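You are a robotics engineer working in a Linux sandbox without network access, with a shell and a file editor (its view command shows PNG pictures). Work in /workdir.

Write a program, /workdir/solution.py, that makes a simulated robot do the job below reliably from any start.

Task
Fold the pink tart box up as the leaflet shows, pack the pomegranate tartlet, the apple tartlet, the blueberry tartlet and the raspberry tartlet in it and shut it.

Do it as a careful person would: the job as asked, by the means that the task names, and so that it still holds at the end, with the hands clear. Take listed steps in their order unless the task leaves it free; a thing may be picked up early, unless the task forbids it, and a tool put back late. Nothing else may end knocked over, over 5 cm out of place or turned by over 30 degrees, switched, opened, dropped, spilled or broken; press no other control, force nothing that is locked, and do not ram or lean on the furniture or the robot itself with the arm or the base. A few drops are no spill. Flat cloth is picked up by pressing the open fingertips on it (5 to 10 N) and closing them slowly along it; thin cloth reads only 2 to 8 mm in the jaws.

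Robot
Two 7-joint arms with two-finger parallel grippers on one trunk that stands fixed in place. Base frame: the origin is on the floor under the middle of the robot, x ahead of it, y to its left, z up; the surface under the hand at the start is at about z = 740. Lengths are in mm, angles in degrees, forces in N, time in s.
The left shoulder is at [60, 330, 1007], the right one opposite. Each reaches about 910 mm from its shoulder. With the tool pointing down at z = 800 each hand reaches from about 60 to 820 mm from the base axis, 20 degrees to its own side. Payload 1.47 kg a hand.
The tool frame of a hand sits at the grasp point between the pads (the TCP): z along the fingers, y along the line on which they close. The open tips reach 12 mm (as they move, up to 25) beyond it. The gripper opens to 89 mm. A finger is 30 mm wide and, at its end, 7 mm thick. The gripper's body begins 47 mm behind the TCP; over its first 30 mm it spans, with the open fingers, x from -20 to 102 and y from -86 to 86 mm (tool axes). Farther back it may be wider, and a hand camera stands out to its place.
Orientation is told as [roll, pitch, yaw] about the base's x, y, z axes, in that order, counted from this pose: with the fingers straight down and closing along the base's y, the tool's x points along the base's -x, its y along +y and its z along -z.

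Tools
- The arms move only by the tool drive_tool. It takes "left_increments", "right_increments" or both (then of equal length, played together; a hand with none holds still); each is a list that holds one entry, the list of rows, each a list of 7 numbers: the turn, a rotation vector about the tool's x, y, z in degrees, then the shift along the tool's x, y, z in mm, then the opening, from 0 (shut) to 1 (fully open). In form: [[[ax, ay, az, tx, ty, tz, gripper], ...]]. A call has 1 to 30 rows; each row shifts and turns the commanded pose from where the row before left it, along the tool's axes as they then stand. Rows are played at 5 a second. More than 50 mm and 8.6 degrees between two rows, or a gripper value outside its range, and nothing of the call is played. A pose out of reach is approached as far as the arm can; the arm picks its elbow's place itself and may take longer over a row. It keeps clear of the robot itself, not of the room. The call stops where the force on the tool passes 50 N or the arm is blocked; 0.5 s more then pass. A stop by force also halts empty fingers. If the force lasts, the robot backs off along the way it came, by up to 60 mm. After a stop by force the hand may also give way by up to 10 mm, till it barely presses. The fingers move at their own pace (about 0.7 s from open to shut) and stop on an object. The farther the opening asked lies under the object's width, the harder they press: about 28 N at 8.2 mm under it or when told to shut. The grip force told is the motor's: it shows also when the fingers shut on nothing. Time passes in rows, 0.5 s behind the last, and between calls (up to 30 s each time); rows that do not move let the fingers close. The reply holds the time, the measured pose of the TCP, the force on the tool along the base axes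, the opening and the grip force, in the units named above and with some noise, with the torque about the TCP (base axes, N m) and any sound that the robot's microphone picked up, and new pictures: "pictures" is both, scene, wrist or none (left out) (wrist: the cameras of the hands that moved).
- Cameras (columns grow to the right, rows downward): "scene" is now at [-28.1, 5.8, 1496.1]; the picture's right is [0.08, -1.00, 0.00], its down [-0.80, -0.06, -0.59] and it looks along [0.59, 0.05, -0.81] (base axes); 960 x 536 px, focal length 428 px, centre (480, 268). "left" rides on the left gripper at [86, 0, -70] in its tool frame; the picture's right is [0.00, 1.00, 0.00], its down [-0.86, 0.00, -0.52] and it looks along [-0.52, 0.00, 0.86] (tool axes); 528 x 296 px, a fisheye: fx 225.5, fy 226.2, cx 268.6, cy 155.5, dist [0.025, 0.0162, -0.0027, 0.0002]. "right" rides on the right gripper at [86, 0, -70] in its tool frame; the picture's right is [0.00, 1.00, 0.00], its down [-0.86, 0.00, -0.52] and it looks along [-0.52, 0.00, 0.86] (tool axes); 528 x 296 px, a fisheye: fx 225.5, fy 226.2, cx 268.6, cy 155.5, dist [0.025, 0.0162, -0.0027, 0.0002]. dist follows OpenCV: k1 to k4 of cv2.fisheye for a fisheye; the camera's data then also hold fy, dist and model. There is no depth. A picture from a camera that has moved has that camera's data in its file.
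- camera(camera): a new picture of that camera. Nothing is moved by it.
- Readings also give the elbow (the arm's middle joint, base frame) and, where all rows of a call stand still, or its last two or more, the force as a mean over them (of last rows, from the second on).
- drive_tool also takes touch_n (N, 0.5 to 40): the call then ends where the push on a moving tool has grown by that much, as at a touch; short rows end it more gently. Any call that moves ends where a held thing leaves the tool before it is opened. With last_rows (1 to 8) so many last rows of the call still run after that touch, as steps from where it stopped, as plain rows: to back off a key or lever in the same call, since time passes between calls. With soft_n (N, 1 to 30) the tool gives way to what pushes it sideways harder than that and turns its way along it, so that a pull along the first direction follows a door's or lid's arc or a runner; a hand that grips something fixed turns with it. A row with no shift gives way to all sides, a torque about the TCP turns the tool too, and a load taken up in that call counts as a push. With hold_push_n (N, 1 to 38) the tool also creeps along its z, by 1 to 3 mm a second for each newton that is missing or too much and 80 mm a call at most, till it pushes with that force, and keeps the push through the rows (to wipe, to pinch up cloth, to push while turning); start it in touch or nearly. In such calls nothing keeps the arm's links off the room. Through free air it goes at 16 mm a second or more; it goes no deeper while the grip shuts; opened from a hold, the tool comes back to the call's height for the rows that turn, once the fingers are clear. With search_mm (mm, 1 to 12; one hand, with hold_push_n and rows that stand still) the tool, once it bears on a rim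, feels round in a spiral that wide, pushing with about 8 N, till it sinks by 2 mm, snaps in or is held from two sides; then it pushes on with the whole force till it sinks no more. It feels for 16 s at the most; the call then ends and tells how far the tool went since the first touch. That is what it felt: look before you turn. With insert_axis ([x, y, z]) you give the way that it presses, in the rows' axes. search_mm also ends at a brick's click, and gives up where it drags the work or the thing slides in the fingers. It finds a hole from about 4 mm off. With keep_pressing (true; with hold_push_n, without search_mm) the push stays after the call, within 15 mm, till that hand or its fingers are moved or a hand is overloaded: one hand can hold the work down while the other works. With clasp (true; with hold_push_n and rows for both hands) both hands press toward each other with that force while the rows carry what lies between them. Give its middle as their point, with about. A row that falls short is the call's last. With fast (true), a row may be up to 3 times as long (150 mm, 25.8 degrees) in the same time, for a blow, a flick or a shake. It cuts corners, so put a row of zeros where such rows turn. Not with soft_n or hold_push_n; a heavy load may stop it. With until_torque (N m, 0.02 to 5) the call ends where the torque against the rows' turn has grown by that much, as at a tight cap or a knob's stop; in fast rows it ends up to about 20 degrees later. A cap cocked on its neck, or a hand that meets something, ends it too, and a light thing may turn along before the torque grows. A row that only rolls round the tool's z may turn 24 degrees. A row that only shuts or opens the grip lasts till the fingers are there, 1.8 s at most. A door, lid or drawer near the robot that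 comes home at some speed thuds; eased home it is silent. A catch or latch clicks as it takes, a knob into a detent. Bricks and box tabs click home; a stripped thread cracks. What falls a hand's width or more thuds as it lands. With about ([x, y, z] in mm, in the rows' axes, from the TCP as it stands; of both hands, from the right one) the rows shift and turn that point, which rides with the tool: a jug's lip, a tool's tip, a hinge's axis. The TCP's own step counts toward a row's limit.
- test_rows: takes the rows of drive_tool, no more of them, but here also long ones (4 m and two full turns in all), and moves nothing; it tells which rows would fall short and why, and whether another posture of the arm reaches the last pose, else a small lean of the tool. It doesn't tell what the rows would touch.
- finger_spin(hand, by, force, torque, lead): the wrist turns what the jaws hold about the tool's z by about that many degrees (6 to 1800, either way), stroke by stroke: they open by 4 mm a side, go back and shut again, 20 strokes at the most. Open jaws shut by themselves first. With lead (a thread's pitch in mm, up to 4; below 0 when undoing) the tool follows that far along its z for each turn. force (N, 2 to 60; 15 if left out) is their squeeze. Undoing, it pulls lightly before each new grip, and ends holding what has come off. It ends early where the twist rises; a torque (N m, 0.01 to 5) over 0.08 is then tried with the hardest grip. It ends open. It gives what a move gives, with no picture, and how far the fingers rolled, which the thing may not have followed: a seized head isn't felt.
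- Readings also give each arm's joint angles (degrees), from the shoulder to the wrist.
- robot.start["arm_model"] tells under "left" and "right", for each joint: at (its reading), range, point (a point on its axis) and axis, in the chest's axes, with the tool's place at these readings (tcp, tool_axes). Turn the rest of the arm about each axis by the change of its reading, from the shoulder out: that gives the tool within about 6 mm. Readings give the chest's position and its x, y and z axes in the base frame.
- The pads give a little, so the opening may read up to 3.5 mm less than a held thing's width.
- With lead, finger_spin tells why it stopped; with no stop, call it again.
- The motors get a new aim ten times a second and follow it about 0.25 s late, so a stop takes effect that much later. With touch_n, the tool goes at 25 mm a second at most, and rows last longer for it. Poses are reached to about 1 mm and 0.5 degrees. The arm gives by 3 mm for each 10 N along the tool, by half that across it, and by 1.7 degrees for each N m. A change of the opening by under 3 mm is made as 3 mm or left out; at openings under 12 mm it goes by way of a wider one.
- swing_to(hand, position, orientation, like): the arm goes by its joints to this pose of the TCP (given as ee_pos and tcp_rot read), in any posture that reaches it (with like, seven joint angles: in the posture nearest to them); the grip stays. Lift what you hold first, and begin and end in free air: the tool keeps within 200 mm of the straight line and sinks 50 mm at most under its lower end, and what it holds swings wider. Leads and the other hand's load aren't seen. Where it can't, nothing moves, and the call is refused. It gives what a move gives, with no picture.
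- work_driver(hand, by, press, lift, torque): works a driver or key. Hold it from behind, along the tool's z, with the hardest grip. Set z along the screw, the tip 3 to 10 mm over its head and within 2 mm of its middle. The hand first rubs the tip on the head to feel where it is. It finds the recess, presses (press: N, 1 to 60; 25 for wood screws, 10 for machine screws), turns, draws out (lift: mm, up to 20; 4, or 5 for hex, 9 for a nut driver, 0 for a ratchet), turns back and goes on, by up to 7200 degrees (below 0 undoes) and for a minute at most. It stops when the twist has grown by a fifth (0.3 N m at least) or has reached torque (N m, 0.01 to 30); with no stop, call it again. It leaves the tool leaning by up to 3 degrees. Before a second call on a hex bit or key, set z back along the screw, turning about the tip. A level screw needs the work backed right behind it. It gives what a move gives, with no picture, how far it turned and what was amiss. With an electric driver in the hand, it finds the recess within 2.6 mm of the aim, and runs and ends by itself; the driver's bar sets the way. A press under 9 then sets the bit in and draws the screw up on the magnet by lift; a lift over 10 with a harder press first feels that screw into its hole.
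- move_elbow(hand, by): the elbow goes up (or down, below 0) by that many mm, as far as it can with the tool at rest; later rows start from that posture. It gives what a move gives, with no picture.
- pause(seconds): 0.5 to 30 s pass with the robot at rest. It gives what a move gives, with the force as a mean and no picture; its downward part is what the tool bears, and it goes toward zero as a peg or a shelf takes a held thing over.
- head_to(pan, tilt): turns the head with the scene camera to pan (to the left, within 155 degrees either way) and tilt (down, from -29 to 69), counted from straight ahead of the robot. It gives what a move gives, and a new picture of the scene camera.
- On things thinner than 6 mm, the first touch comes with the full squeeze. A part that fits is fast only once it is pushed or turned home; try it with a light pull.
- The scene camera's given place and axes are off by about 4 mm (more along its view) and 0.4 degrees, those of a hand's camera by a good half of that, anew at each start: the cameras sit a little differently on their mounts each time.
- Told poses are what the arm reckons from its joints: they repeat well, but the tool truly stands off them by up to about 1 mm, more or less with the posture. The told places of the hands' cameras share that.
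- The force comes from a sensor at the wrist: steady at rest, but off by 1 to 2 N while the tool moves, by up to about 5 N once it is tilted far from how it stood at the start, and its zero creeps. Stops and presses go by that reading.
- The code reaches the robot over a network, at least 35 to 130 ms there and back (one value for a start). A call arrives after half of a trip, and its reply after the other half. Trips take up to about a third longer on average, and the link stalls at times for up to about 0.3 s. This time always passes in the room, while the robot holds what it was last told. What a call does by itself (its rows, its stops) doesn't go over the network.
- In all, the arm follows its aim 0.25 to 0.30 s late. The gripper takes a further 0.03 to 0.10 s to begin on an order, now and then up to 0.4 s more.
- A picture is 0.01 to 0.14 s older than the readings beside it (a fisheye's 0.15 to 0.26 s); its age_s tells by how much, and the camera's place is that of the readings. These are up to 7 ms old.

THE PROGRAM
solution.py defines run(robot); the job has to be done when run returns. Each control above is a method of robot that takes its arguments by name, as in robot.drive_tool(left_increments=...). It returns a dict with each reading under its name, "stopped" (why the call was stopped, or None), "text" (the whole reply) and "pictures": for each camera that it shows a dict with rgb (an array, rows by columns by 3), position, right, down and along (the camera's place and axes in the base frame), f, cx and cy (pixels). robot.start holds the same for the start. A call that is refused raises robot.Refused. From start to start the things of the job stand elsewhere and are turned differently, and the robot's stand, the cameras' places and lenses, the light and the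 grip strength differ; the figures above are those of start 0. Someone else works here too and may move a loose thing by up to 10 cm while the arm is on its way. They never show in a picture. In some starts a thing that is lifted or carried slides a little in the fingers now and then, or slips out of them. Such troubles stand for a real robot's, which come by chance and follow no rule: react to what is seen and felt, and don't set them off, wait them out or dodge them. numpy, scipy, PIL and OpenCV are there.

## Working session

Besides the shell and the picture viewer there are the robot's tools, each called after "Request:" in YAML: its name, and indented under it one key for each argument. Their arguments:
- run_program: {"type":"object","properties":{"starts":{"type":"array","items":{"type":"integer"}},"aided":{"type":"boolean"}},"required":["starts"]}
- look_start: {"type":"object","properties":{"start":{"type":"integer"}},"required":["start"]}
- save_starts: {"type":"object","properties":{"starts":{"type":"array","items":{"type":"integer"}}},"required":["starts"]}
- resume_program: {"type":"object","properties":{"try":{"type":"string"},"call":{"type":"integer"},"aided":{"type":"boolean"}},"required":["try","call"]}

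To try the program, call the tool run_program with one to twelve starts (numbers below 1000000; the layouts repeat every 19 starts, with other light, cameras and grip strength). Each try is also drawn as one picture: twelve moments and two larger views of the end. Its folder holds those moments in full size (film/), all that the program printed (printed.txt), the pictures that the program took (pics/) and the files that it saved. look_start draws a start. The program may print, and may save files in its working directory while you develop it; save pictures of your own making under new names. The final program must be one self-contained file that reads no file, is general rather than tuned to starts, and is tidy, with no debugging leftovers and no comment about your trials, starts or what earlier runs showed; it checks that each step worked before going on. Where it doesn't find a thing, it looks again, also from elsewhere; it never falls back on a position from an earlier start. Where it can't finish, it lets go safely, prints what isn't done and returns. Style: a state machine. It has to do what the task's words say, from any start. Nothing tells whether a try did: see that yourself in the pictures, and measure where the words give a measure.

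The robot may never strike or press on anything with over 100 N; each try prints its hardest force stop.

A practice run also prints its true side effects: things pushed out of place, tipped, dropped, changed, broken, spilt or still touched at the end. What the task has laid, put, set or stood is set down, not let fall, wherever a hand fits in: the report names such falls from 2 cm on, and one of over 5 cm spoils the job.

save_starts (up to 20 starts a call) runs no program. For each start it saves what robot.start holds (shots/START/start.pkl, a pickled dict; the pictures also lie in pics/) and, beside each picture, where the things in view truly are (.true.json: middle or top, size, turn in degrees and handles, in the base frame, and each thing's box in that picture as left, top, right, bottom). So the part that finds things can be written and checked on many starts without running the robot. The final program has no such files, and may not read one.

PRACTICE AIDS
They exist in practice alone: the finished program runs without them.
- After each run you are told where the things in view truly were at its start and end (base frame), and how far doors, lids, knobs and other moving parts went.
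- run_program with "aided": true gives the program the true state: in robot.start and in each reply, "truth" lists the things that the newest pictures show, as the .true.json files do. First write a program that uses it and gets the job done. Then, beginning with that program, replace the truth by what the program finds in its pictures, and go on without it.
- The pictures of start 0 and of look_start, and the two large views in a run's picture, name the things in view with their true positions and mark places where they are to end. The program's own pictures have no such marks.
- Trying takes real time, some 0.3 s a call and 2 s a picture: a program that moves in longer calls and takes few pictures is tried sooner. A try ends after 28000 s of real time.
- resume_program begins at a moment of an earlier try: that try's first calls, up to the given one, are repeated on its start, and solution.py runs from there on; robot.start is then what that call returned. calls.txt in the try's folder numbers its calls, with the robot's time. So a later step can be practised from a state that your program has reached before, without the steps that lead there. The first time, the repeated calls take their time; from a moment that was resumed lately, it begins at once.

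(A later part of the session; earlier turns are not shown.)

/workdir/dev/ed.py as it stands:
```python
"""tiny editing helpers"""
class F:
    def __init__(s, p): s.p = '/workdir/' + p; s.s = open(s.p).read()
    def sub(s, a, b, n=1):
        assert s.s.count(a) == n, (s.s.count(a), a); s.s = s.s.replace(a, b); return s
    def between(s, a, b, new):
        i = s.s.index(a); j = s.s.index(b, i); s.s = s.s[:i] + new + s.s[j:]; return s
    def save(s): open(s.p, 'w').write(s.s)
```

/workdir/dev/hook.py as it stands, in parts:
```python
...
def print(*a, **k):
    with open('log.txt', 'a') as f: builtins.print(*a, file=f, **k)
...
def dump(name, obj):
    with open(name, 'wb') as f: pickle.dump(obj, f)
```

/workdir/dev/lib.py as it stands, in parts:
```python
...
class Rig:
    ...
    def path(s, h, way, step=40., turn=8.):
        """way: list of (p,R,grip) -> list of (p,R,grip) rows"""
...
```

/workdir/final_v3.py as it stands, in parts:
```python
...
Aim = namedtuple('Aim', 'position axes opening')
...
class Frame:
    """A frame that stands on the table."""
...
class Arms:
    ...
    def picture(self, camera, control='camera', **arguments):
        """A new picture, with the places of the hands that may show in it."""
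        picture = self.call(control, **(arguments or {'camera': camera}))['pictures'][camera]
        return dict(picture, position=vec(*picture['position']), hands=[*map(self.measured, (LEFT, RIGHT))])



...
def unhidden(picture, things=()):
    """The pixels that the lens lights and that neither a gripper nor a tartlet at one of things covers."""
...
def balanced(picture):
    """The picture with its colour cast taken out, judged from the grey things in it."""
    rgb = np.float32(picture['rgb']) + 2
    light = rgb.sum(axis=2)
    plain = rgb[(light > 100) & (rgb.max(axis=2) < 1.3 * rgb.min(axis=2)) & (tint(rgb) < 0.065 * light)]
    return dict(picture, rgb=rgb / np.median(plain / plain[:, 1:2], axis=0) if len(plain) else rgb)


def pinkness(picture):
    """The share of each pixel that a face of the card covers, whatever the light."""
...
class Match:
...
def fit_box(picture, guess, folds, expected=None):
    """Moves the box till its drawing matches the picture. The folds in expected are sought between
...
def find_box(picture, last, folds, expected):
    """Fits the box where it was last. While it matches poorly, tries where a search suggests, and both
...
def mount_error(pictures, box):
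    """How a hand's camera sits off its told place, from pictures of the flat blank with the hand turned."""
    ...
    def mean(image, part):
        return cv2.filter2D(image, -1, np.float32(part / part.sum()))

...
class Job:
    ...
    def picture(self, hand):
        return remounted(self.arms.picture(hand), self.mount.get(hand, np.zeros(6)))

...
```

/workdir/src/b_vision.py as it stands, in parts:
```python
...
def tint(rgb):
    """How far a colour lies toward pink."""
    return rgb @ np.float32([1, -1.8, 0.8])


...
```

```bash
cd /workdir && sed -n 1,254p src/b_vision.py; ls dev; cat runs/054_start242/pics/016_left.json
```

```text
# ---------------------------------------------------------------- the box as the leaflet draws it

Panel = namedtuple('Panel', 'parent hinge outward outline')  # all as they lie in the flat blank


def named(side, part):
    return ('near ' if side == NEAR else 'far ') + part


def box_panels():
    def across(parent, *half):
        outline = [*half, *[(-x, y) for x, y in reversed(half)]]
        return Panel(parent, vec(0, half[0][1], 1.5), np.sign(half[0][1]) * Y, outline)

    panels = {
        'front': across(None, (87, -91.6), (87, -142.5)),
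        'top': across('front', (86, -142.5), (86, -149.2)),
        'inner': across('top', (83.5, -149.2), (80.5, -197.3), (65, -197.3), (60, -200.3), (34, -200.3), (29, -197.3)),
        'back': across(None, (87, 91.6), (87, 142.7)),
        'lid': across('back', (82, 142.7), (82, 315.7)),
        'flap': across('lid', (78, 315.7), (65, 358)),
    }
    ear = ((89, 88.3), (136, 88.3), (136, 127), (125, 146.6), (89, 146.6))
    wing = ((82, 148), (96, 153), (109, 166), (125.3, 194), (125.3, 292.5), (82, 308.5))
    for s in (NEAR, FAR):
        side = named(s, 'side')
        panels[side] = Panel(None, vec(s * 86.6, 0, 1.5), s * X,
                             [(s * 86.6, -88.3), (s * 137.6, -88.3), (s * 137.6, 88.3), (s * 86.6, 88.3)])
        panels[named(s, 'wing')] = Panel('lid', vec(s * 82, 0, 1.5), s * X, [(s * x, y) for x, y in wing])
        for end, part in ((-1, 'front ear'), (1, 'back ear')):
            panels[named(s, part)] = Panel(side, vec(0, end * 88.3, 1.5), end * Y, [(s * x, end * y) for x, y in ear])
    return panels


def rim_points(outline):
    """An outline with points added along its long edges, which a fisheye bends."""
    corners = np.array([(x, y, 1.5) for x, y in outline])
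    return np.vstack([np.linspace(a, b, int(np.linalg.norm(b - a) / 32) + 1, endpoint=False)
                      for a, b in zip(corners, np.roll(corners, -1, axis=0))])


PANELS = box_panels()
RIMS = {name: rim_points(panel.outline) for name, panel in PANELS.items()}
BASE_RIM = rim_points(((-86.6, -91.6), (86.6, -91.6), (86.6, 91.6), (-86.6, 91.6)))


def box_plates(folds):
    """The name, mid-plane corners and normal of every panel, in the box frame, lowest panel first."""
    placed = {None: (np.eye(3), np.zeros(3))}
    plates = [('base', BASE_RIM, Z)]
    for name, (parent, hinge, outward, _) in PANELS.items():
        axes, shift = placed[parent]
        fold = turn(vec(outward[1], -outward[0], 0), folds[name])
        axes, shift = placed[name] = axes @ fold, shift + axes @ (hinge - fold @ hinge)
        plates.append((name, RIMS[name] @ axes.T + shift, axes[:, 2]))
    return sorted(plates, key=lambda plate: plate[1][:, 2].mean())


# ---------------------------------------------------------------- pictures

def project(picture, points):
    """The column and the row at which points appear."""
    offsets = points - picture['position']
    x, y, z = (offsets @ vec(*picture[axis]) for axis in ('right', 'down', 'along'))
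    radius = np.hypot(x, y) + 1e-9
    angle = np.minimum(np.arctan2(radius, z), 1.5)
    spread = angle * np.polyval([*picture['dist'][::-1], 1], angle ** 2) if 'dist' in picture else np.tan(angle)
    return np.stack([picture['cx'] + picture['f'] * spread * x / radius,
                     picture['cy'] + picture.get('fy', picture['f']) * spread * y / radius], axis=-1)


def hand_balls(hand):
    """A gripper and its wrist as a string of balls: centre and radius."""
    fingers = [((0, s * hand.opening / 2, z), r) for s in (-1, 1) for z, r in ((12, 20), (-8, 23), (-28, 28))]
    body = [((0, 0, z), 54) for z in range(-70, -330, -30)] + [(CAMERA, 35)]
    return [(hand.position + hand.axes @ offset, radius) for offset, radius in fingers + body]


def unhidden(picture, things=()):
    """The pixels that the lens lights and that neither a gripper nor a tartlet at one of things covers."""
    rows, columns = np.indices(picture['rgb'].shape[:2])
    lit = 1.13 * picture['f'] if 'dist' in picture else np.inf
    seen = np.uint8(np.hypot(columns - picture['cx'], rows - picture['cy']) < lit)
    ring = np.array([(*cos_sin(angle), 0) for angle in range(0, 360, 30)])
    balls = [ball for hand in picture['hands'] for ball in hand_balls(hand)]
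    for centre, radius in balls + [(place + 18 * Z, 31) for place in things]:
        ray = centre - picture['position']
        if ray @ picture['along'] > radius:
            rim = centre + radius * ring @ np.linalg.svd(ray[None])[2][[1, 2, 0]]
            cv2.fillConvexPoly(seen, np.int32(np.round(project(picture, rim))), 0)
    return seen


def tint(rgb):
    """How far a colour lies toward pink."""
    return rgb @ np.float32([1, -1.8, 0.8])


def balanced(picture):
    """The picture with its colour cast taken out, judged from the grey things in it."""
    rgb = np.float32(picture['rgb']) + 2
    light = rgb.sum(axis=2)
    plain = rgb[(light > 100) & (rgb.max(axis=2) < 1.3 * rgb.min(axis=2)) & (tint(rgb) < 0.065 * light)]
    return dict(picture, rgb=rgb / np.median(plain / plain[:, 1:2], axis=0) if len(plain) else rgb)


def pinkness(picture):
    """The share of each pixel that a face of the card covers, whatever the light."""
    rgb = balanced(picture)['rgb']
    pink, light, warmth = tint(rgb), rgb.sum(axis=2), rgb[..., 0] / rgb[..., 1]
    hue = cv2.blur(pink / (light + 25), (3, 3))
    card = (hue > 0.07) & (warmth > 1.2) & (warmth < 2.6)
    level = np.median(hue[card]) if card.any() else 1.0
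    core = cv2.erode(np.float32(card & (hue > 0.65 * level)), np.ones((3, 3)))
    weight = cv2.GaussianBlur(core, (0, 0), 1.5) + 1e-3
    nearby = (cv2.GaussianBlur(core * pink, (0, 0), 1.5) + 1e-3 * 255) / weight
    return np.clip(np.where(core > 0, 1.3 * pink / light / level, 1.1 * pink / nearby - 0.05), 0, 1)


def draw_box(picture, box, folds):
    """The pinkness that is expected of the box. The cut edges of standing panels are not pink."""
    rows, columns = picture['rgb'].shape[:2]
    canvas, eye = np.zeros((2 * rows, 2 * columns), np.uint8), box.local(picture['position'])
    plates = box_plates(folds)
    halves = [normal * 1.5 * np.sign((eye - rim[0]) @ normal) for _, rim, normal in plates]
    points = np.vstack([rim + s * half for (_, rim, _), half in zip(plates, halves) for s in (1, -1)])
    pixels, first = np.int32(32 * project(picture, box.point(points)) + 8), 0
    for name, rim, normal in plates:
        face, rear = pixels[first:first + 2 * len(rim)].reshape(2, -1, 2)
        first += 2 * len(rim)
        if abs(normal[2]) < 0.95:
            shade = 255 * (name in ('front', 'top', 'back', 'lid'))
            for strip in np.stack([face, rear, np.roll(rear, 1, axis=0), np.roll(face, 1, axis=0)], axis=1):
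                cv2.fillConvexPoly(canvas, strip, shade, cv2.LINE_8, 4)
        cv2.fillPoly(canvas, [face], 255, cv2.LINE_8, 4)
    return np.float32(cv2.resize(canvas, (columns, rows), interpolation=cv2.INTER_AREA)) / 255


class TopView:
    """A picture resampled onto a level plane: rows run along the frame's X, columns along its Y."""

    def __init__(self, picture, frame, low, high, pitch, height=0.0):
        self.frame, self.low, self.pitch, self.height = frame, vec(*low), pitch, height
        x, y = np.meshgrid(np.arange(low[0], high[0], pitch), np.arange(low[1], high[1], pitch), indexing='ij')
        self.pixels = np.float32(project(picture, frame.point(np.dstack([x, y, np.full_like(x, height)]))))
        self.seen = self.resample(unhidden(picture)) > 0.99
        self.rgb = self.resample(balanced(picture)['rgb']) + 4

    def resample(self, image):
        return cv2.remap(np.float32(image), self.pixels, None, cv2.INTER_LINEAR)

    def place(self, row, column):
        return self.frame.point((*(self.low + self.pitch * vec(row, column)), self.height))


# ---------------------------------------------------------------- finding things

Fit = namedtuple('Fit', 'box folds mismatch')


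def search_box(picture, guess, folds, reach, turns):
    """The likeliest place of the box within reach of the guess, to a few millimetres."""
    view = TopView(picture, guess, (-240 - reach, -280 - reach), (240 + reach, 440 + reach), 4)
    pink = np.float32(view.seen * (view.resample(pinkness(picture)) - 0.4))
    margin, best = int(reach / 4), (-np.inf,)
    for yaw in guess.yaw + np.arange(-turns, turns + 1, 2.5):
        shape = view.resample(draw_box(picture, Frame(*guess.origin[:2], yaw), folds))[margin:-margin, margin:-margin]
        _, score, _, (column, row) = cv2.minMaxLoc(cv2.matchTemplate(pink, shape, cv2.TM_CCORR))
        best = max(best, (score / (shape.sum() + 1), row, column, yaw))
    _, row, column, yaw = best
    return Frame(*guess.point((4 * (row - margin), 4 * (column - margin), 0))[:2], yaw)


class Match:
    """Compares drawings of the box with a picture, in the part of it round a first drawing."""

    def __init__(self, picture, box, folds):
        self.seen = unhidden(picture, picture.get('tartlets', ()))
        self.pink = pinkness(picture) * self.seen
        self.near = cv2.dilate(draw_box(picture, box, folds), np.ones((61, 61))) * self.seen > 0

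    def residual(self, drawing, blur):
        return cv2.GaussianBlur(drawing * self.seen - self.pink, (0, 0), blur)[self.near] / 2.5

    def mismatch(self, drawing):
        """The area that does not match, as a share of the drawing; 1 if too little of it is in sight."""
        area = drawing[self.near].sum()
        return np.square(drawing - self.pink)[self.near].sum() / area if area > 2500 else 1.0


def descend(residual, values, blur, probes):
    """Gauss-Newton steps, with the slopes taken over the probes' lengths."""
    probes, current = probes * blur, residual(values, blur)
    for _ in range(5):
        slopes = np.array([residual(values + half, blur) - residual(values - half, blur)
                           for half in np.diag(probes) / 2])
        step = -probes * np.linalg.solve(slopes @ slopes.T, slopes @ current)
        trials = [(residual(values + size * step, blur), size) for size in (0, 0.5, 1, 2, 4)]
        current, size = min(trials, key=lambda trial: trial[0] @ trial[0])
        values = values + size * step
        if np.abs(size * step / probes).max() < 0.1:
            break
    return values


def fit_box(picture, guess, folds, expected=None):
    """Moves the box till its drawing matches the picture. The folds in expected are sought between
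    their last and their expected angle and somewhat beyond; the others only give a little."""
    expected, names = expected or {}, list(folds)
    match = Match(picture, guess, {**folds, **expected})
    start = vec(*guess.origin[:2], guess.yaw, *{**folds, **expected}.values())
    doubt = vec(15, 15, 5, *[15 + abs(expected[name] - folds[name]) / 4 if name in expected else 2 for name in names])

    def drawing(values):
        return draw_box(picture, Frame(*values[:3]), dict(zip(names, values[3:])))

    def residual(values, blur):
        return np.r_[match.residual(drawing(values), blur), (values - start) / doubt]

    values, probes = start, vec(1.5, 1.5, 0.6, *[3] * len(names))
    for blur in (3.0, 1.5, 0.8):
        for name in expected:
            low, high = sorted((folds[name], expected[name]))
            chosen = np.arange(len(values)) == 3 + names.index(name)
            angles = np.arange(max(low - 45, -60 if 'ear' in name else -15), high + 35, 3)
            trials = [values] + [np.where(chosen, angle, values) for angle in angles]
            values = min(trials, key=lambda trial: np.square(residual(trial, 1.5)).sum())
        values = descend(residual, values, blur, probes)
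    fitted = {name: values[3 + names.index(name)] for name in expected}
    return Fit(Frame(*values[:3]), {**folds, **fitted}, match.mismatch(drawing(values)))


def find_box(picture, last, folds, expected):
    """Fits the box where it was last. While it matches poorly, tries where a search suggests, and both
    again from the folds as they were."""
    fits = []
    for before, after in ((folds, expected), ({**folds, **expected}, {name: folds[name] for name in expected})):
        for search in (False, True):
            guess = search_box(picture, last, {**before, **after}, 140, 35) if search else last
            fits.append(fit_box(picture, guess, before, after))
            if fits[-1].mismatch < 0.035:
                return fits[-1]
    return min(fits, key=lambda fit: fit.mismatch)


def remounted(picture, error):
    """The picture with its camera shifted by error[:3] and turned by error[3:], in its own axes."""
    axes = np.array([picture[axis] for axis in ('right', 'down', 'along')], float).T
    right, down, along = (axes @ Rotation.from_rotvec(error[3:], degrees=True).as_matrix()).T
    return dict(picture, position=picture['position'] + axes @ error[:3], right=right, down=down, along=along)


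aid.py
b_vision_old.py
e1.py
e10.py
e11.py
e12.py
e13.py
e14.py
e15.py
e16.py
e2.py
e3.py
e4.py
e5.py
e6.py
e7.py
e8.py
e9.py
ed.py
hook.py
lib.py
lock.py
mk.sh
mock.py
mock.sh
mockaid.py
p.sh
p1.py
probe_lib.py
res.py
s.sh
sheet.py
sk.py
stress.py
stub.py
t.sh
t1.py
t2.py
t3.py
t4.py
t5.py
t6.py
t7.py
tb.py
tc.py
tc2.py
tc3.py
tds.py
tf.py
tm.py
tt.py
tv.py
tw.py
vh.py
vt1.py
vt2.py
x1.py
{"position": [458.6, -122.0, 1068.2], "right": [-0.7059, -0.7082, -0.0061], "down": [-0.6805, 0.6759, 0.2829], "along": [-0.1962, 0.2039, -0.9591], "f": 225.5, "cx": 268.6, "cy": 155.5, "fy": 226.2, "dist": [0.025, 0.0162, -0.0027, 0.0002], "model": "fisheye", "age_s": 0.22}
```

```bash
cd /workdir && python3 - <<'E'
import cv2, numpy as np
rows=[]
for fs in (('006_right','009_right','011_right'),('016_left','019_left','021_left'),('031_left','033_left','036_left'),('046_left','048_left','051_left')):
    r=[]
    for f in fs:
        im=cv2.imread(f'runs/054_start242/pics/{f}.png'); cv2.putText(im,f,(8,22),0,0.7,(0,0,255),2); r.append(im)
    rows.append(np.hstack(r))
cv2.imwrite('/tmp/cal242.png',np.vstack(rows))
E
```

```text
(no output)
```

View /tmp/cal242.png

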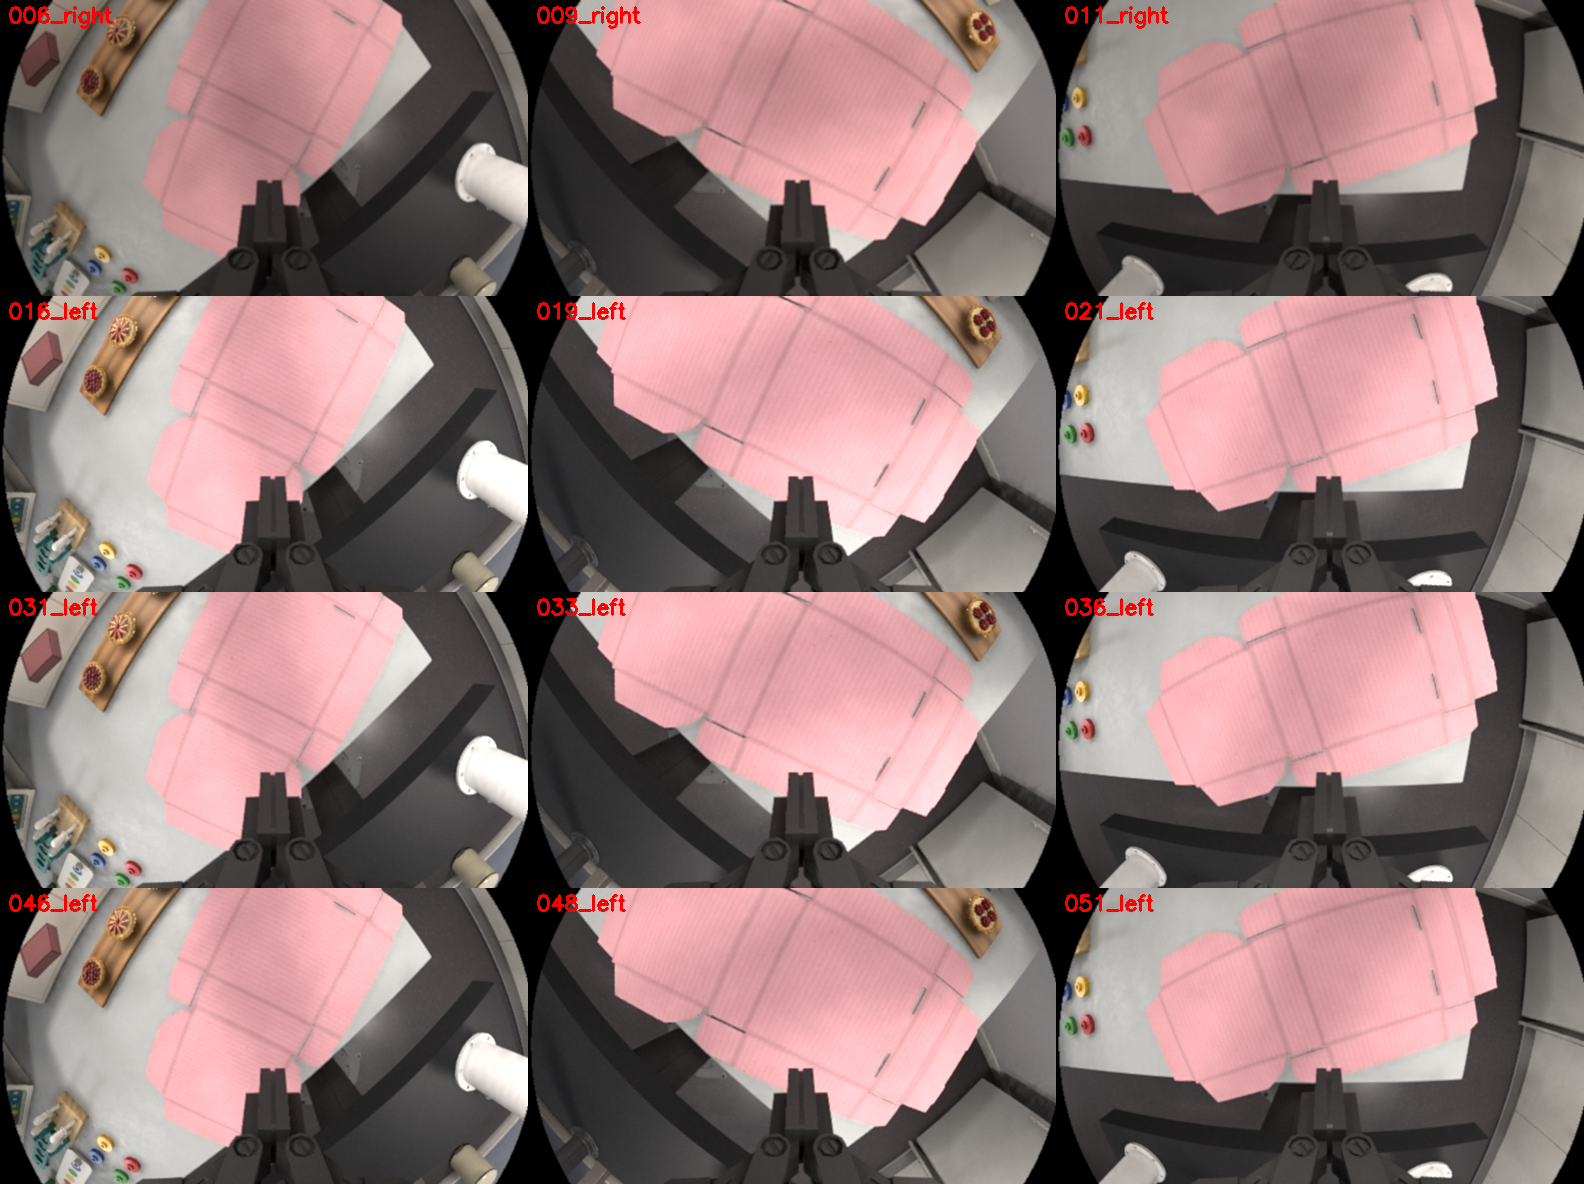

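```bash
cd /workdir && cat > dev/replay.py <<'E'
"""helpers to replay saved pictures against a build of the sources"""
import json, cv2, numpy as np, types, glob
def build(*files):
    m = types.ModuleType('sol'); exec(compile(''.join(open(f).read() for f in files), 'sol', 'exec'), m.__dict__); return m
def load(S, path, opening=0.0):
    j = json.load(open(path + '.json')); j['rgb'] = cv2.imread(path + '.png')[..., ::-1].copy(); j['position'] = np.array(j['position'])
    if 'dist' in j:
        cam = np.array([j['right'], j['down'], j['along']]).T
        local = np.array([[0, 1, 0], [-0.86, 0, -0.52], [-0.52, 0, 0.86]], float); local /= np.linalg.norm(local, axis=1)[:, None]
        R = cam @ local
        j['hands'] = [S.Aim(j['position'] - R @ S.CAMERA, R, opening)]
    else: j['hands'] = []
    return j
E
python3 - <<'E'
import sys; sys.path.insert(0,'/workdir/dev')
from replay import *
S=build('/workdir/final_v3.py')
d='/workdir/runs/054_start242/pics/'
flat=dict.fromkeys(S.PANELS,0.0); rows=[]
for fs in (('006_right','009_right','011_right'),('016_left','019_left','021_left'),('031_left','033_left','036_left'),('046_left','048_left','051_left')):
    P=[load(S,d+f) for f in fs]
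    box,_,mm=S.find_box(P[-1],S.Frame(477,-178,18),flat,{})
    print(fs,box.origin,box.yaw,mm,[round(float(S.fit_box(p,box,flat).mismatch),3) for p in P], [round(float((p['rgb'][...,0]>250).mean()),3) for p in P])
    try: print(np.round(S.mount_error(P,box),2))
    except Exception as e: print(e)
    rows.append(np.hstack([np.uint8(255*S.pinkness(p)*S.unhidden(p)) for p in P]))
cv2.imwrite('/tmp/pk242.png',np.vstack(rows[:2]))
p=load(S,d+'019_left'); 
for x,y in ((250,100),(330,150),(400,180),(380,200),(420,170),(100,60)): print(x,y,p['rgb'][y-2:y+3,x-2:x+3].mean((0,1)).round(), S.balanced(p)['rgb'][y-2:y+3,x-2:x+3].mean((0,1)).round())
E
```

```text
('006_right', '009_right', '011_right') [ 477.36979045 -177.87764323  740.        ] 18.37391103696152 0.006718566 [0.006, 0.013, 0.007] [0.0, 0.062, 0.002]
[ 0.7  -0.31  4.93 -0.02 -0.07 -0.02]
('016_left', '019_left', '021_left') [ 479.8476836  -178.87573994  740.        ] 19.056729365506236 0.041224588 [0.034, 0.111, 0.042] [0.162, 0.186, 0.155]
the blank did not lie still between two pictures
('031_left', '033_left', '036_left') [ 479.68702422 -178.34913053  740.        ] 19.111724731933787 0.04248791 [0.014, 0.093, 0.043] [0.145, 0.168, 0.155]
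the blank did not lie still between two pictures
('046_left', '048_left', '051_left') [ 477.77619438 -180.01350103  740.        ] 18.515838999423973 0.0072945864 [0.006, 0.041, 0.008] [0.124, 0.103, 0.076]
[-1.24 -0.18  3.2  -0.26 -0.16 -0.17]
250 100 [228. 163. 169.] [222. 165. 171.]
330 150 [255. 206. 210.] [247. 208. 212.]
400 180 [255. 212. 215.] [247. 214. 217.]
380 200 [254. 212. 216.] [247. 214. 218.]
420 170 [255. 222. 226.] [247. 224. 228.]
100 60 [254. 193. 198.] [247. 195. 200.]
```

View /tmp/pk242.png

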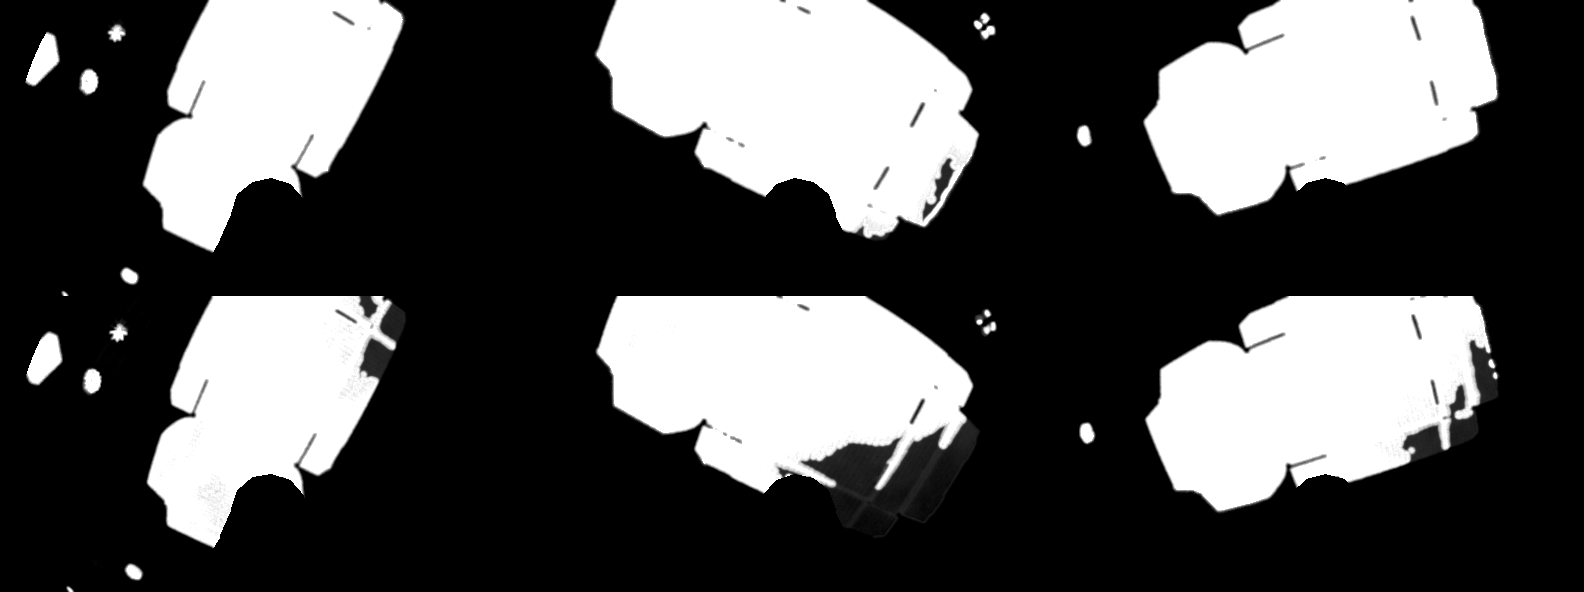

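```bash
cd /workdir && python3 - <<'E'
import sys; sys.path.insert(0,'dev')
from ed import F
f=F('src/b_vision.py')
f.sub('''def pinkness(picture):
    """The share of each pixel that a face of the card covers, whatever the light."""
    rgb = balanced(picture)['rgb']
''','''def unclipped(picture):
    """The balanced colours. Where strong light has clipped the card's red, its green tells how high that is."""
    raw, rgb = picture['rgb'], balanced(picture)['rgb']
    clipped = (raw[..., 0] > 249) & (raw[..., 1] < 246) & (tint(rgb) > 0.015 * rgb.sum(axis=2))
    rgb[clipped, 0] = np.maximum(rgb[clipped, 0], 1.33 * rgb[clipped, 1])
    return rgb


def pinkness(picture):
    """The share of each pixel that a face of the card covers, whatever the light."""
    rgb = unclipped(picture)
''')
f.save()
E
cat > /tmp/cmp.py <<'E'
import sys; sys.path.insert(0,'/workdir/dev')
from replay import *
A=build('/workdir/final_v3.py'); B=build(*sorted(glob.glob('/workdir/src/*.py')))
res=[]
for f in sorted(glob.glob('/workdir/runs/04[2-9]*/pics/*.png')+glob.glob('/workdir/runs/05*/pics/*.png')):
    try: p=load(A,f[:-4])
    except Exception: continue
    if (p['rgb'][...,0]>249).mean()<0.002: continue
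    a,b=A.pinkness(p),B.pinkness(p); seen=A.unhidden(p)
    res.append((float((np.abs(a-b)*seen).sum()),f))
res.sort(reverse=True); print(len(res)); 
import pickle; pickle.dump(res,open('/tmp/cmp.pkl','wb'))
for r in res[:40]: print(round(r[0]),r[1][14:])
E
timeout 560 python3 /tmp/cmp.py; cat dev/stress.py | head -50; sed -n 55,95p runs/054_start240/calls.txt | tr '\n' ';'
```

```text
208
9282 054_start242/pics/019_left.png
7888 054_start242/pics/033_left.png
4454 054_start242/pics/083_left.png
4273 054_start242/pics/157_left.png
2800 054_start242/pics/048_left.png
2718 054_start242/pics/021_left.png
2708 054_start242/pics/036_left.png
2178 054_start242/pics/086_left.png
1914 054_start242/pics/073_left.png
1792 054_start242/pics/016_left.png
1719 054_start242/pics/228_left.png
704 054_start242/pics/031_left.png
664 054_start242/pics/009_right.png
593 054_start242/pics/293_left.png
465 053_start211/pics/012_right.png
438 054_start242/pics/000_left.png
230 054_start242/pics/051_left.png
201 054_start242/pics/060_left.png
200 054_start242/pics/151_left.png
175 054_start242/pics/271_left.png
162 054_start242/pics/147_left.png
118 054_start242/pics/284_left.png
105 054_start242/pics/142_left.png
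103 054_start242/pics/046_left.png
71 053_start211/pics/104_right.png
62 053_start211/pics/009_right.png
37 053_start211/pics/357_right.png
34 053_start211/pics/141_right.png
33 054_start239/pics/394_right.png
33 053_start211/pics/136_right.png
31 053_start211/pics/000_right.png
30 053_start211/pics/099_right.png
29 053_start211/pics/063_right.png
28 053_start211/pics/081_right.png
27 053_start211/pics/087_right.png
26 053_start211/pics/094_right.png
21 053_start211/pics/165_right.png
21 053_start211/pics/110_right.png
21 054_start242/pics/136_right.png
19 053_start211/pics/146_right.png

# ---- stress scenarios (development only): faults are injected into the program's own moves and beliefs
PLACES = {0: (473, -86), 1: (458, -23), 2: (455, -11), 4: (450, 39), 5: (338, 87), 6: (427, -1), 10: (529, -48), 11: (453, -51), 15: (397, -37), 16: (402, 68), 17: (345, -110), 18: (391, -182)}
PLAN = {0: 'boxshut', 1: 'notuck', 2: '', 4: '', 5: 'boxA roll', 6: 'boxB slipwall', 10: '', 11: '', 15: 'shutstop', 16: 'dropslot', 17: '', 18: 'moveout'}
PLAN.update(globals().get('REPLAN', {}))
TODO = set(); N = Counter()
def fire(name):
    if name in TODO: TODO.remove(name); print('!! INJECT', name); return True
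def shifted(box, x, y, yaw=0): return Frame(*box.point((x, y, 0))[:2], box.yaw + yaw)
_job_run = Job.run
def _r(self):
    _note(self.arms.robot.start); c = TRUTH['pink tart box']['centre'][:2]
    TODO.update(PLAN[min(PLACES, key=lambda k: np.hypot(*np.subtract(PLACES[k], c)))].split()); print('!! PLAN', *TODO); _job_run(self)
Job.run = _r
def state(): 
    import inspect; return [f.function for f in inspect.stack()]
_mt = Arms.move_together
def _move(self, ways, step=40.0, **o):
    S = state(); job = self.job; hand = next(iter(ways)); way = ways[hand]
    def stop(why): raise Mishap('injected ' + why)
    if 'recover' in S: return _mt(self, ways, step, **o)
    if 'set_into_box' in S and len(way) == 4 and len(job.packed) == 1:
        for x, z in ((160, 67), (130, 86), (100, 86), (70, 86), (-20, 80)):
            if fire(f'drop{x}' if x > 0 else 'dropslot'):
                last = job.around(job.box.point((x, 35 if x > 0 else 5, 0)), z, way[0].axes, 46.5)
                _mt(self, {hand: way[:1 + (x < 160) + (x < 130) * 0] + [last]}, step); _mt(self, {hand: [last._replace(opening=60)] * 4}); stop('drop')
    if 'set_into_box' in S and len(way) == 4 and len(job.packed) == 0 and fire('moveout'):
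        spot = job.box.point((150, -40, 0)); at = lambda z, op: job.around(spot, z, way[0].axes, op)
        _mt(self, {hand: [way[0], at(67, 46.5), at(21, 46.5)]}, 12); _mt(self, {hand: [at(21, 62)] * 4}); stop('moveout')
    if 'shut_lid' in S and hand == RIGHT and len(way) == 12:
        if fire('shutstop'): stop('stop')
        if fire('ajar'):
            self.lift(LEFT, 120); raise Skip
        if 'notuck' in TODO: return _mt(self, {hand: way[:2]}, step)
    if 'shut_lid' in S and len(ways) == 2 and fire('notuck'): ways = {LEFT: ways[LEFT]}
    if 'roll_front' in S and len(way) == 2 and 24 < way[0].opening < 26 and fire('roll'): stop('stop')
    if 'lock_front' in S and 'hold_push_n' in o and fire('lock'): stop('stop')
    if 'fold_wings' in S and len(way) > 25 and fire('wing'): _mt(self, {hand: way[:10]}, step); stop('stop')
    if 'fold_ear' in S and len(way) > 20 and hand == LEFT and fire('ear'): _mt(self, {hand: way[:9]}, step); stop('stop')
    if 'reach_under' in S and 'fold_flap' in S and hand == RIGHT and len(way) == 4 and fire('slipwall'): _mt(self, {hand: [self.aim[hand]._replace(opening=20)] * 3}); stop('slip')
    return _mt(self, ways, step, **o)
Arms.move_together = _move
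class Skip(Exception): pass
_shut = Job.shut_lid
def _sl(self):
    try: return _shut(self)
    except Skip: return self.check_lid
_sl.__name__ = 'shut_lid'; Job.shut_lid = _sl
_sib0 = Job.set_into_box
def _sib2(self, hand, lean, slot):
55 96.2 s drive_tool;56 98.0 s drive_tool;57 100.5 s drive_tool;58 102.5 s drive_tool;59 109.3 s drive_tool;60 111.1 s drive_tool;61 112.9 s drive_tool;62 115.1 s drive_tool;63 115.2 s camera;64 120.3 s drive_tool;65 132.9 s pause;66 134.5 s drive_tool;67 136.5 s drive_tool;68 136.6 s camera;69 141.4 s drive_tool;70 142.6 s drive_tool;71 143.6 s drive_tool;72 144.8 s drive_tool;73 146.9 s drive_tool;74 148.2 s drive_tool;75 151.8 s drive_tool;76 153.4 s drive_tool;77 155.2 s drive_tool;78 155.2 s camera;79 158.2 s drive_tool;80 163.4 s drive_tool;81 163.4 s camera;82 165.1 s drive_tool;83 166.1 s drive_tool;84 168.3 s drive_tool;85 171.3 s drive_tool;86 171.3 s camera;87 176.4 s drive_tool;88 195.0 s pause;89 196.7 s drive_tool;90 199.1 s drive_tool;91 199.1 s camera;92 206.9 s drive_tool;93 209.3 s drive_tool;94 211.7 s drive_tool;95 211.7 s camera;
```

```bash
cd /workdir && cat > /tmp/cmp2.py <<'E'
import sys; sys.path.insert(0,'/workdir/dev')
from replay import *
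A=build('/workdir/final_v3.py'); B=build(*sorted(glob.glob('/workdir/src/*.py')))
flat=dict.fromkeys(B.PANELS,0.0)
d='/workdir/runs/054_start242/pics/'; rows=[]
for fs in (('016_left','019_left','021_left'),('031_left','033_left','036_left'),('046_left','048_left','051_left')):
    P=[load(B,d+f) for f in fs]
    box,_,mm=B.find_box(P[-1],B.Frame(477,-178,18),flat,{})
    print(fs,box.origin.round(1),round(box.yaw,1),[round(float(B.fit_box(p,box,flat).mismatch),3) for p in P], np.round(B.mount_error(P,box),2))
for fs in (('019_left','083_left','157_left'),('086_left','228_left','293_left')):
    P=[load(B,d+f) for f in fs]
    rows.append(np.hstack([p['rgb'][...,::-1] for p in P]))
    rows.append(np.hstack([np.uint8(255*np.dstack([A.pinkness(p),B.pinkness(p),B.pinkness(p)])) for p in P]))
cv2.imwrite('/tmp/pk242b.png',np.vstack(rows))
# synthetic overexposure
rng=np.random.default_rng(0); fs=sorted(glob.glob('/workdir/runs/05[34]*/pics/*[tT].png')); fs=[f for f in fs if '000_' not in f]
out={}
for f in rng.choice(fs,160,replace=False):
    p=load(A,f[:-4]); ref=A.pinkness(p); seen=A.unhidden(p); core=ref*seen>0.95
    if core.sum()<3000 or '242' in f: continue
    top=np.percentile(p['rgb'][...,0][core],90)
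    for level in (270,300,330):
        q=dict(p,rgb=np.uint8(np.clip(p['rgb']*(level/top),0,255)))
        out.setdefault(level,[]).append([(np.square(S.pinkness(q)-ref)*seen).sum()/(ref*seen).sum() for S in (A,B)]+[f])
for level,v in out.items():
    e=np.array([x[:2] for x in v]); print(level,len(v),'old',np.percentile(e[:,0],(50,90,100)).round(3),'new',np.percentile(e[:,1],(50,90,100)).round(3), [x[2][14:] for x in sorted(v,key=lambda x:-x[1])[:3]])
E
timeout 560 python3 /tmp/cmp2.py
```

```text
('016_left', '019_left', '021_left') [ 477.7 -180.3  740. ] 18.4 [0.006, 0.007, 0.007] [-0.94 -0.29  3.65 -0.04 -0.18 -0.05]
('031_left', '033_left', '036_left') [ 477.5 -180.   740. ] 18.4 [0.006, 0.007, 0.006] [-0.91 -0.18  3.52 -0.03 -0.2  -0.09]
('046_left', '048_left', '051_left') [ 477.8 -180.7  740. ] 18.5 [0.006, 0.006, 0.006] [-0.02 -0.26  3.84 -0.08 -0.35 -0.06]
270 142 old [0.003 0.034 0.117] new [0.002 0.008 0.125] ['054_start240/pics/316_right.png', '053_start227/pics/322_right.png', '054_start238/pics/311_left.png']
300 142 old [0.095 0.188 0.439] new [0.005 0.034 0.225] ['053_start227/pics/322_right.png', '054_start238/pics/311_left.png', '054_start240/pics/316_right.png']
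330 142 old [0.274 0.536 0.857] new [0.043 0.125 0.537] ['053_start227/pics/322_right.png', '053_start211/pics/120_left.png', '053_start211/pics/031_left.png']
```

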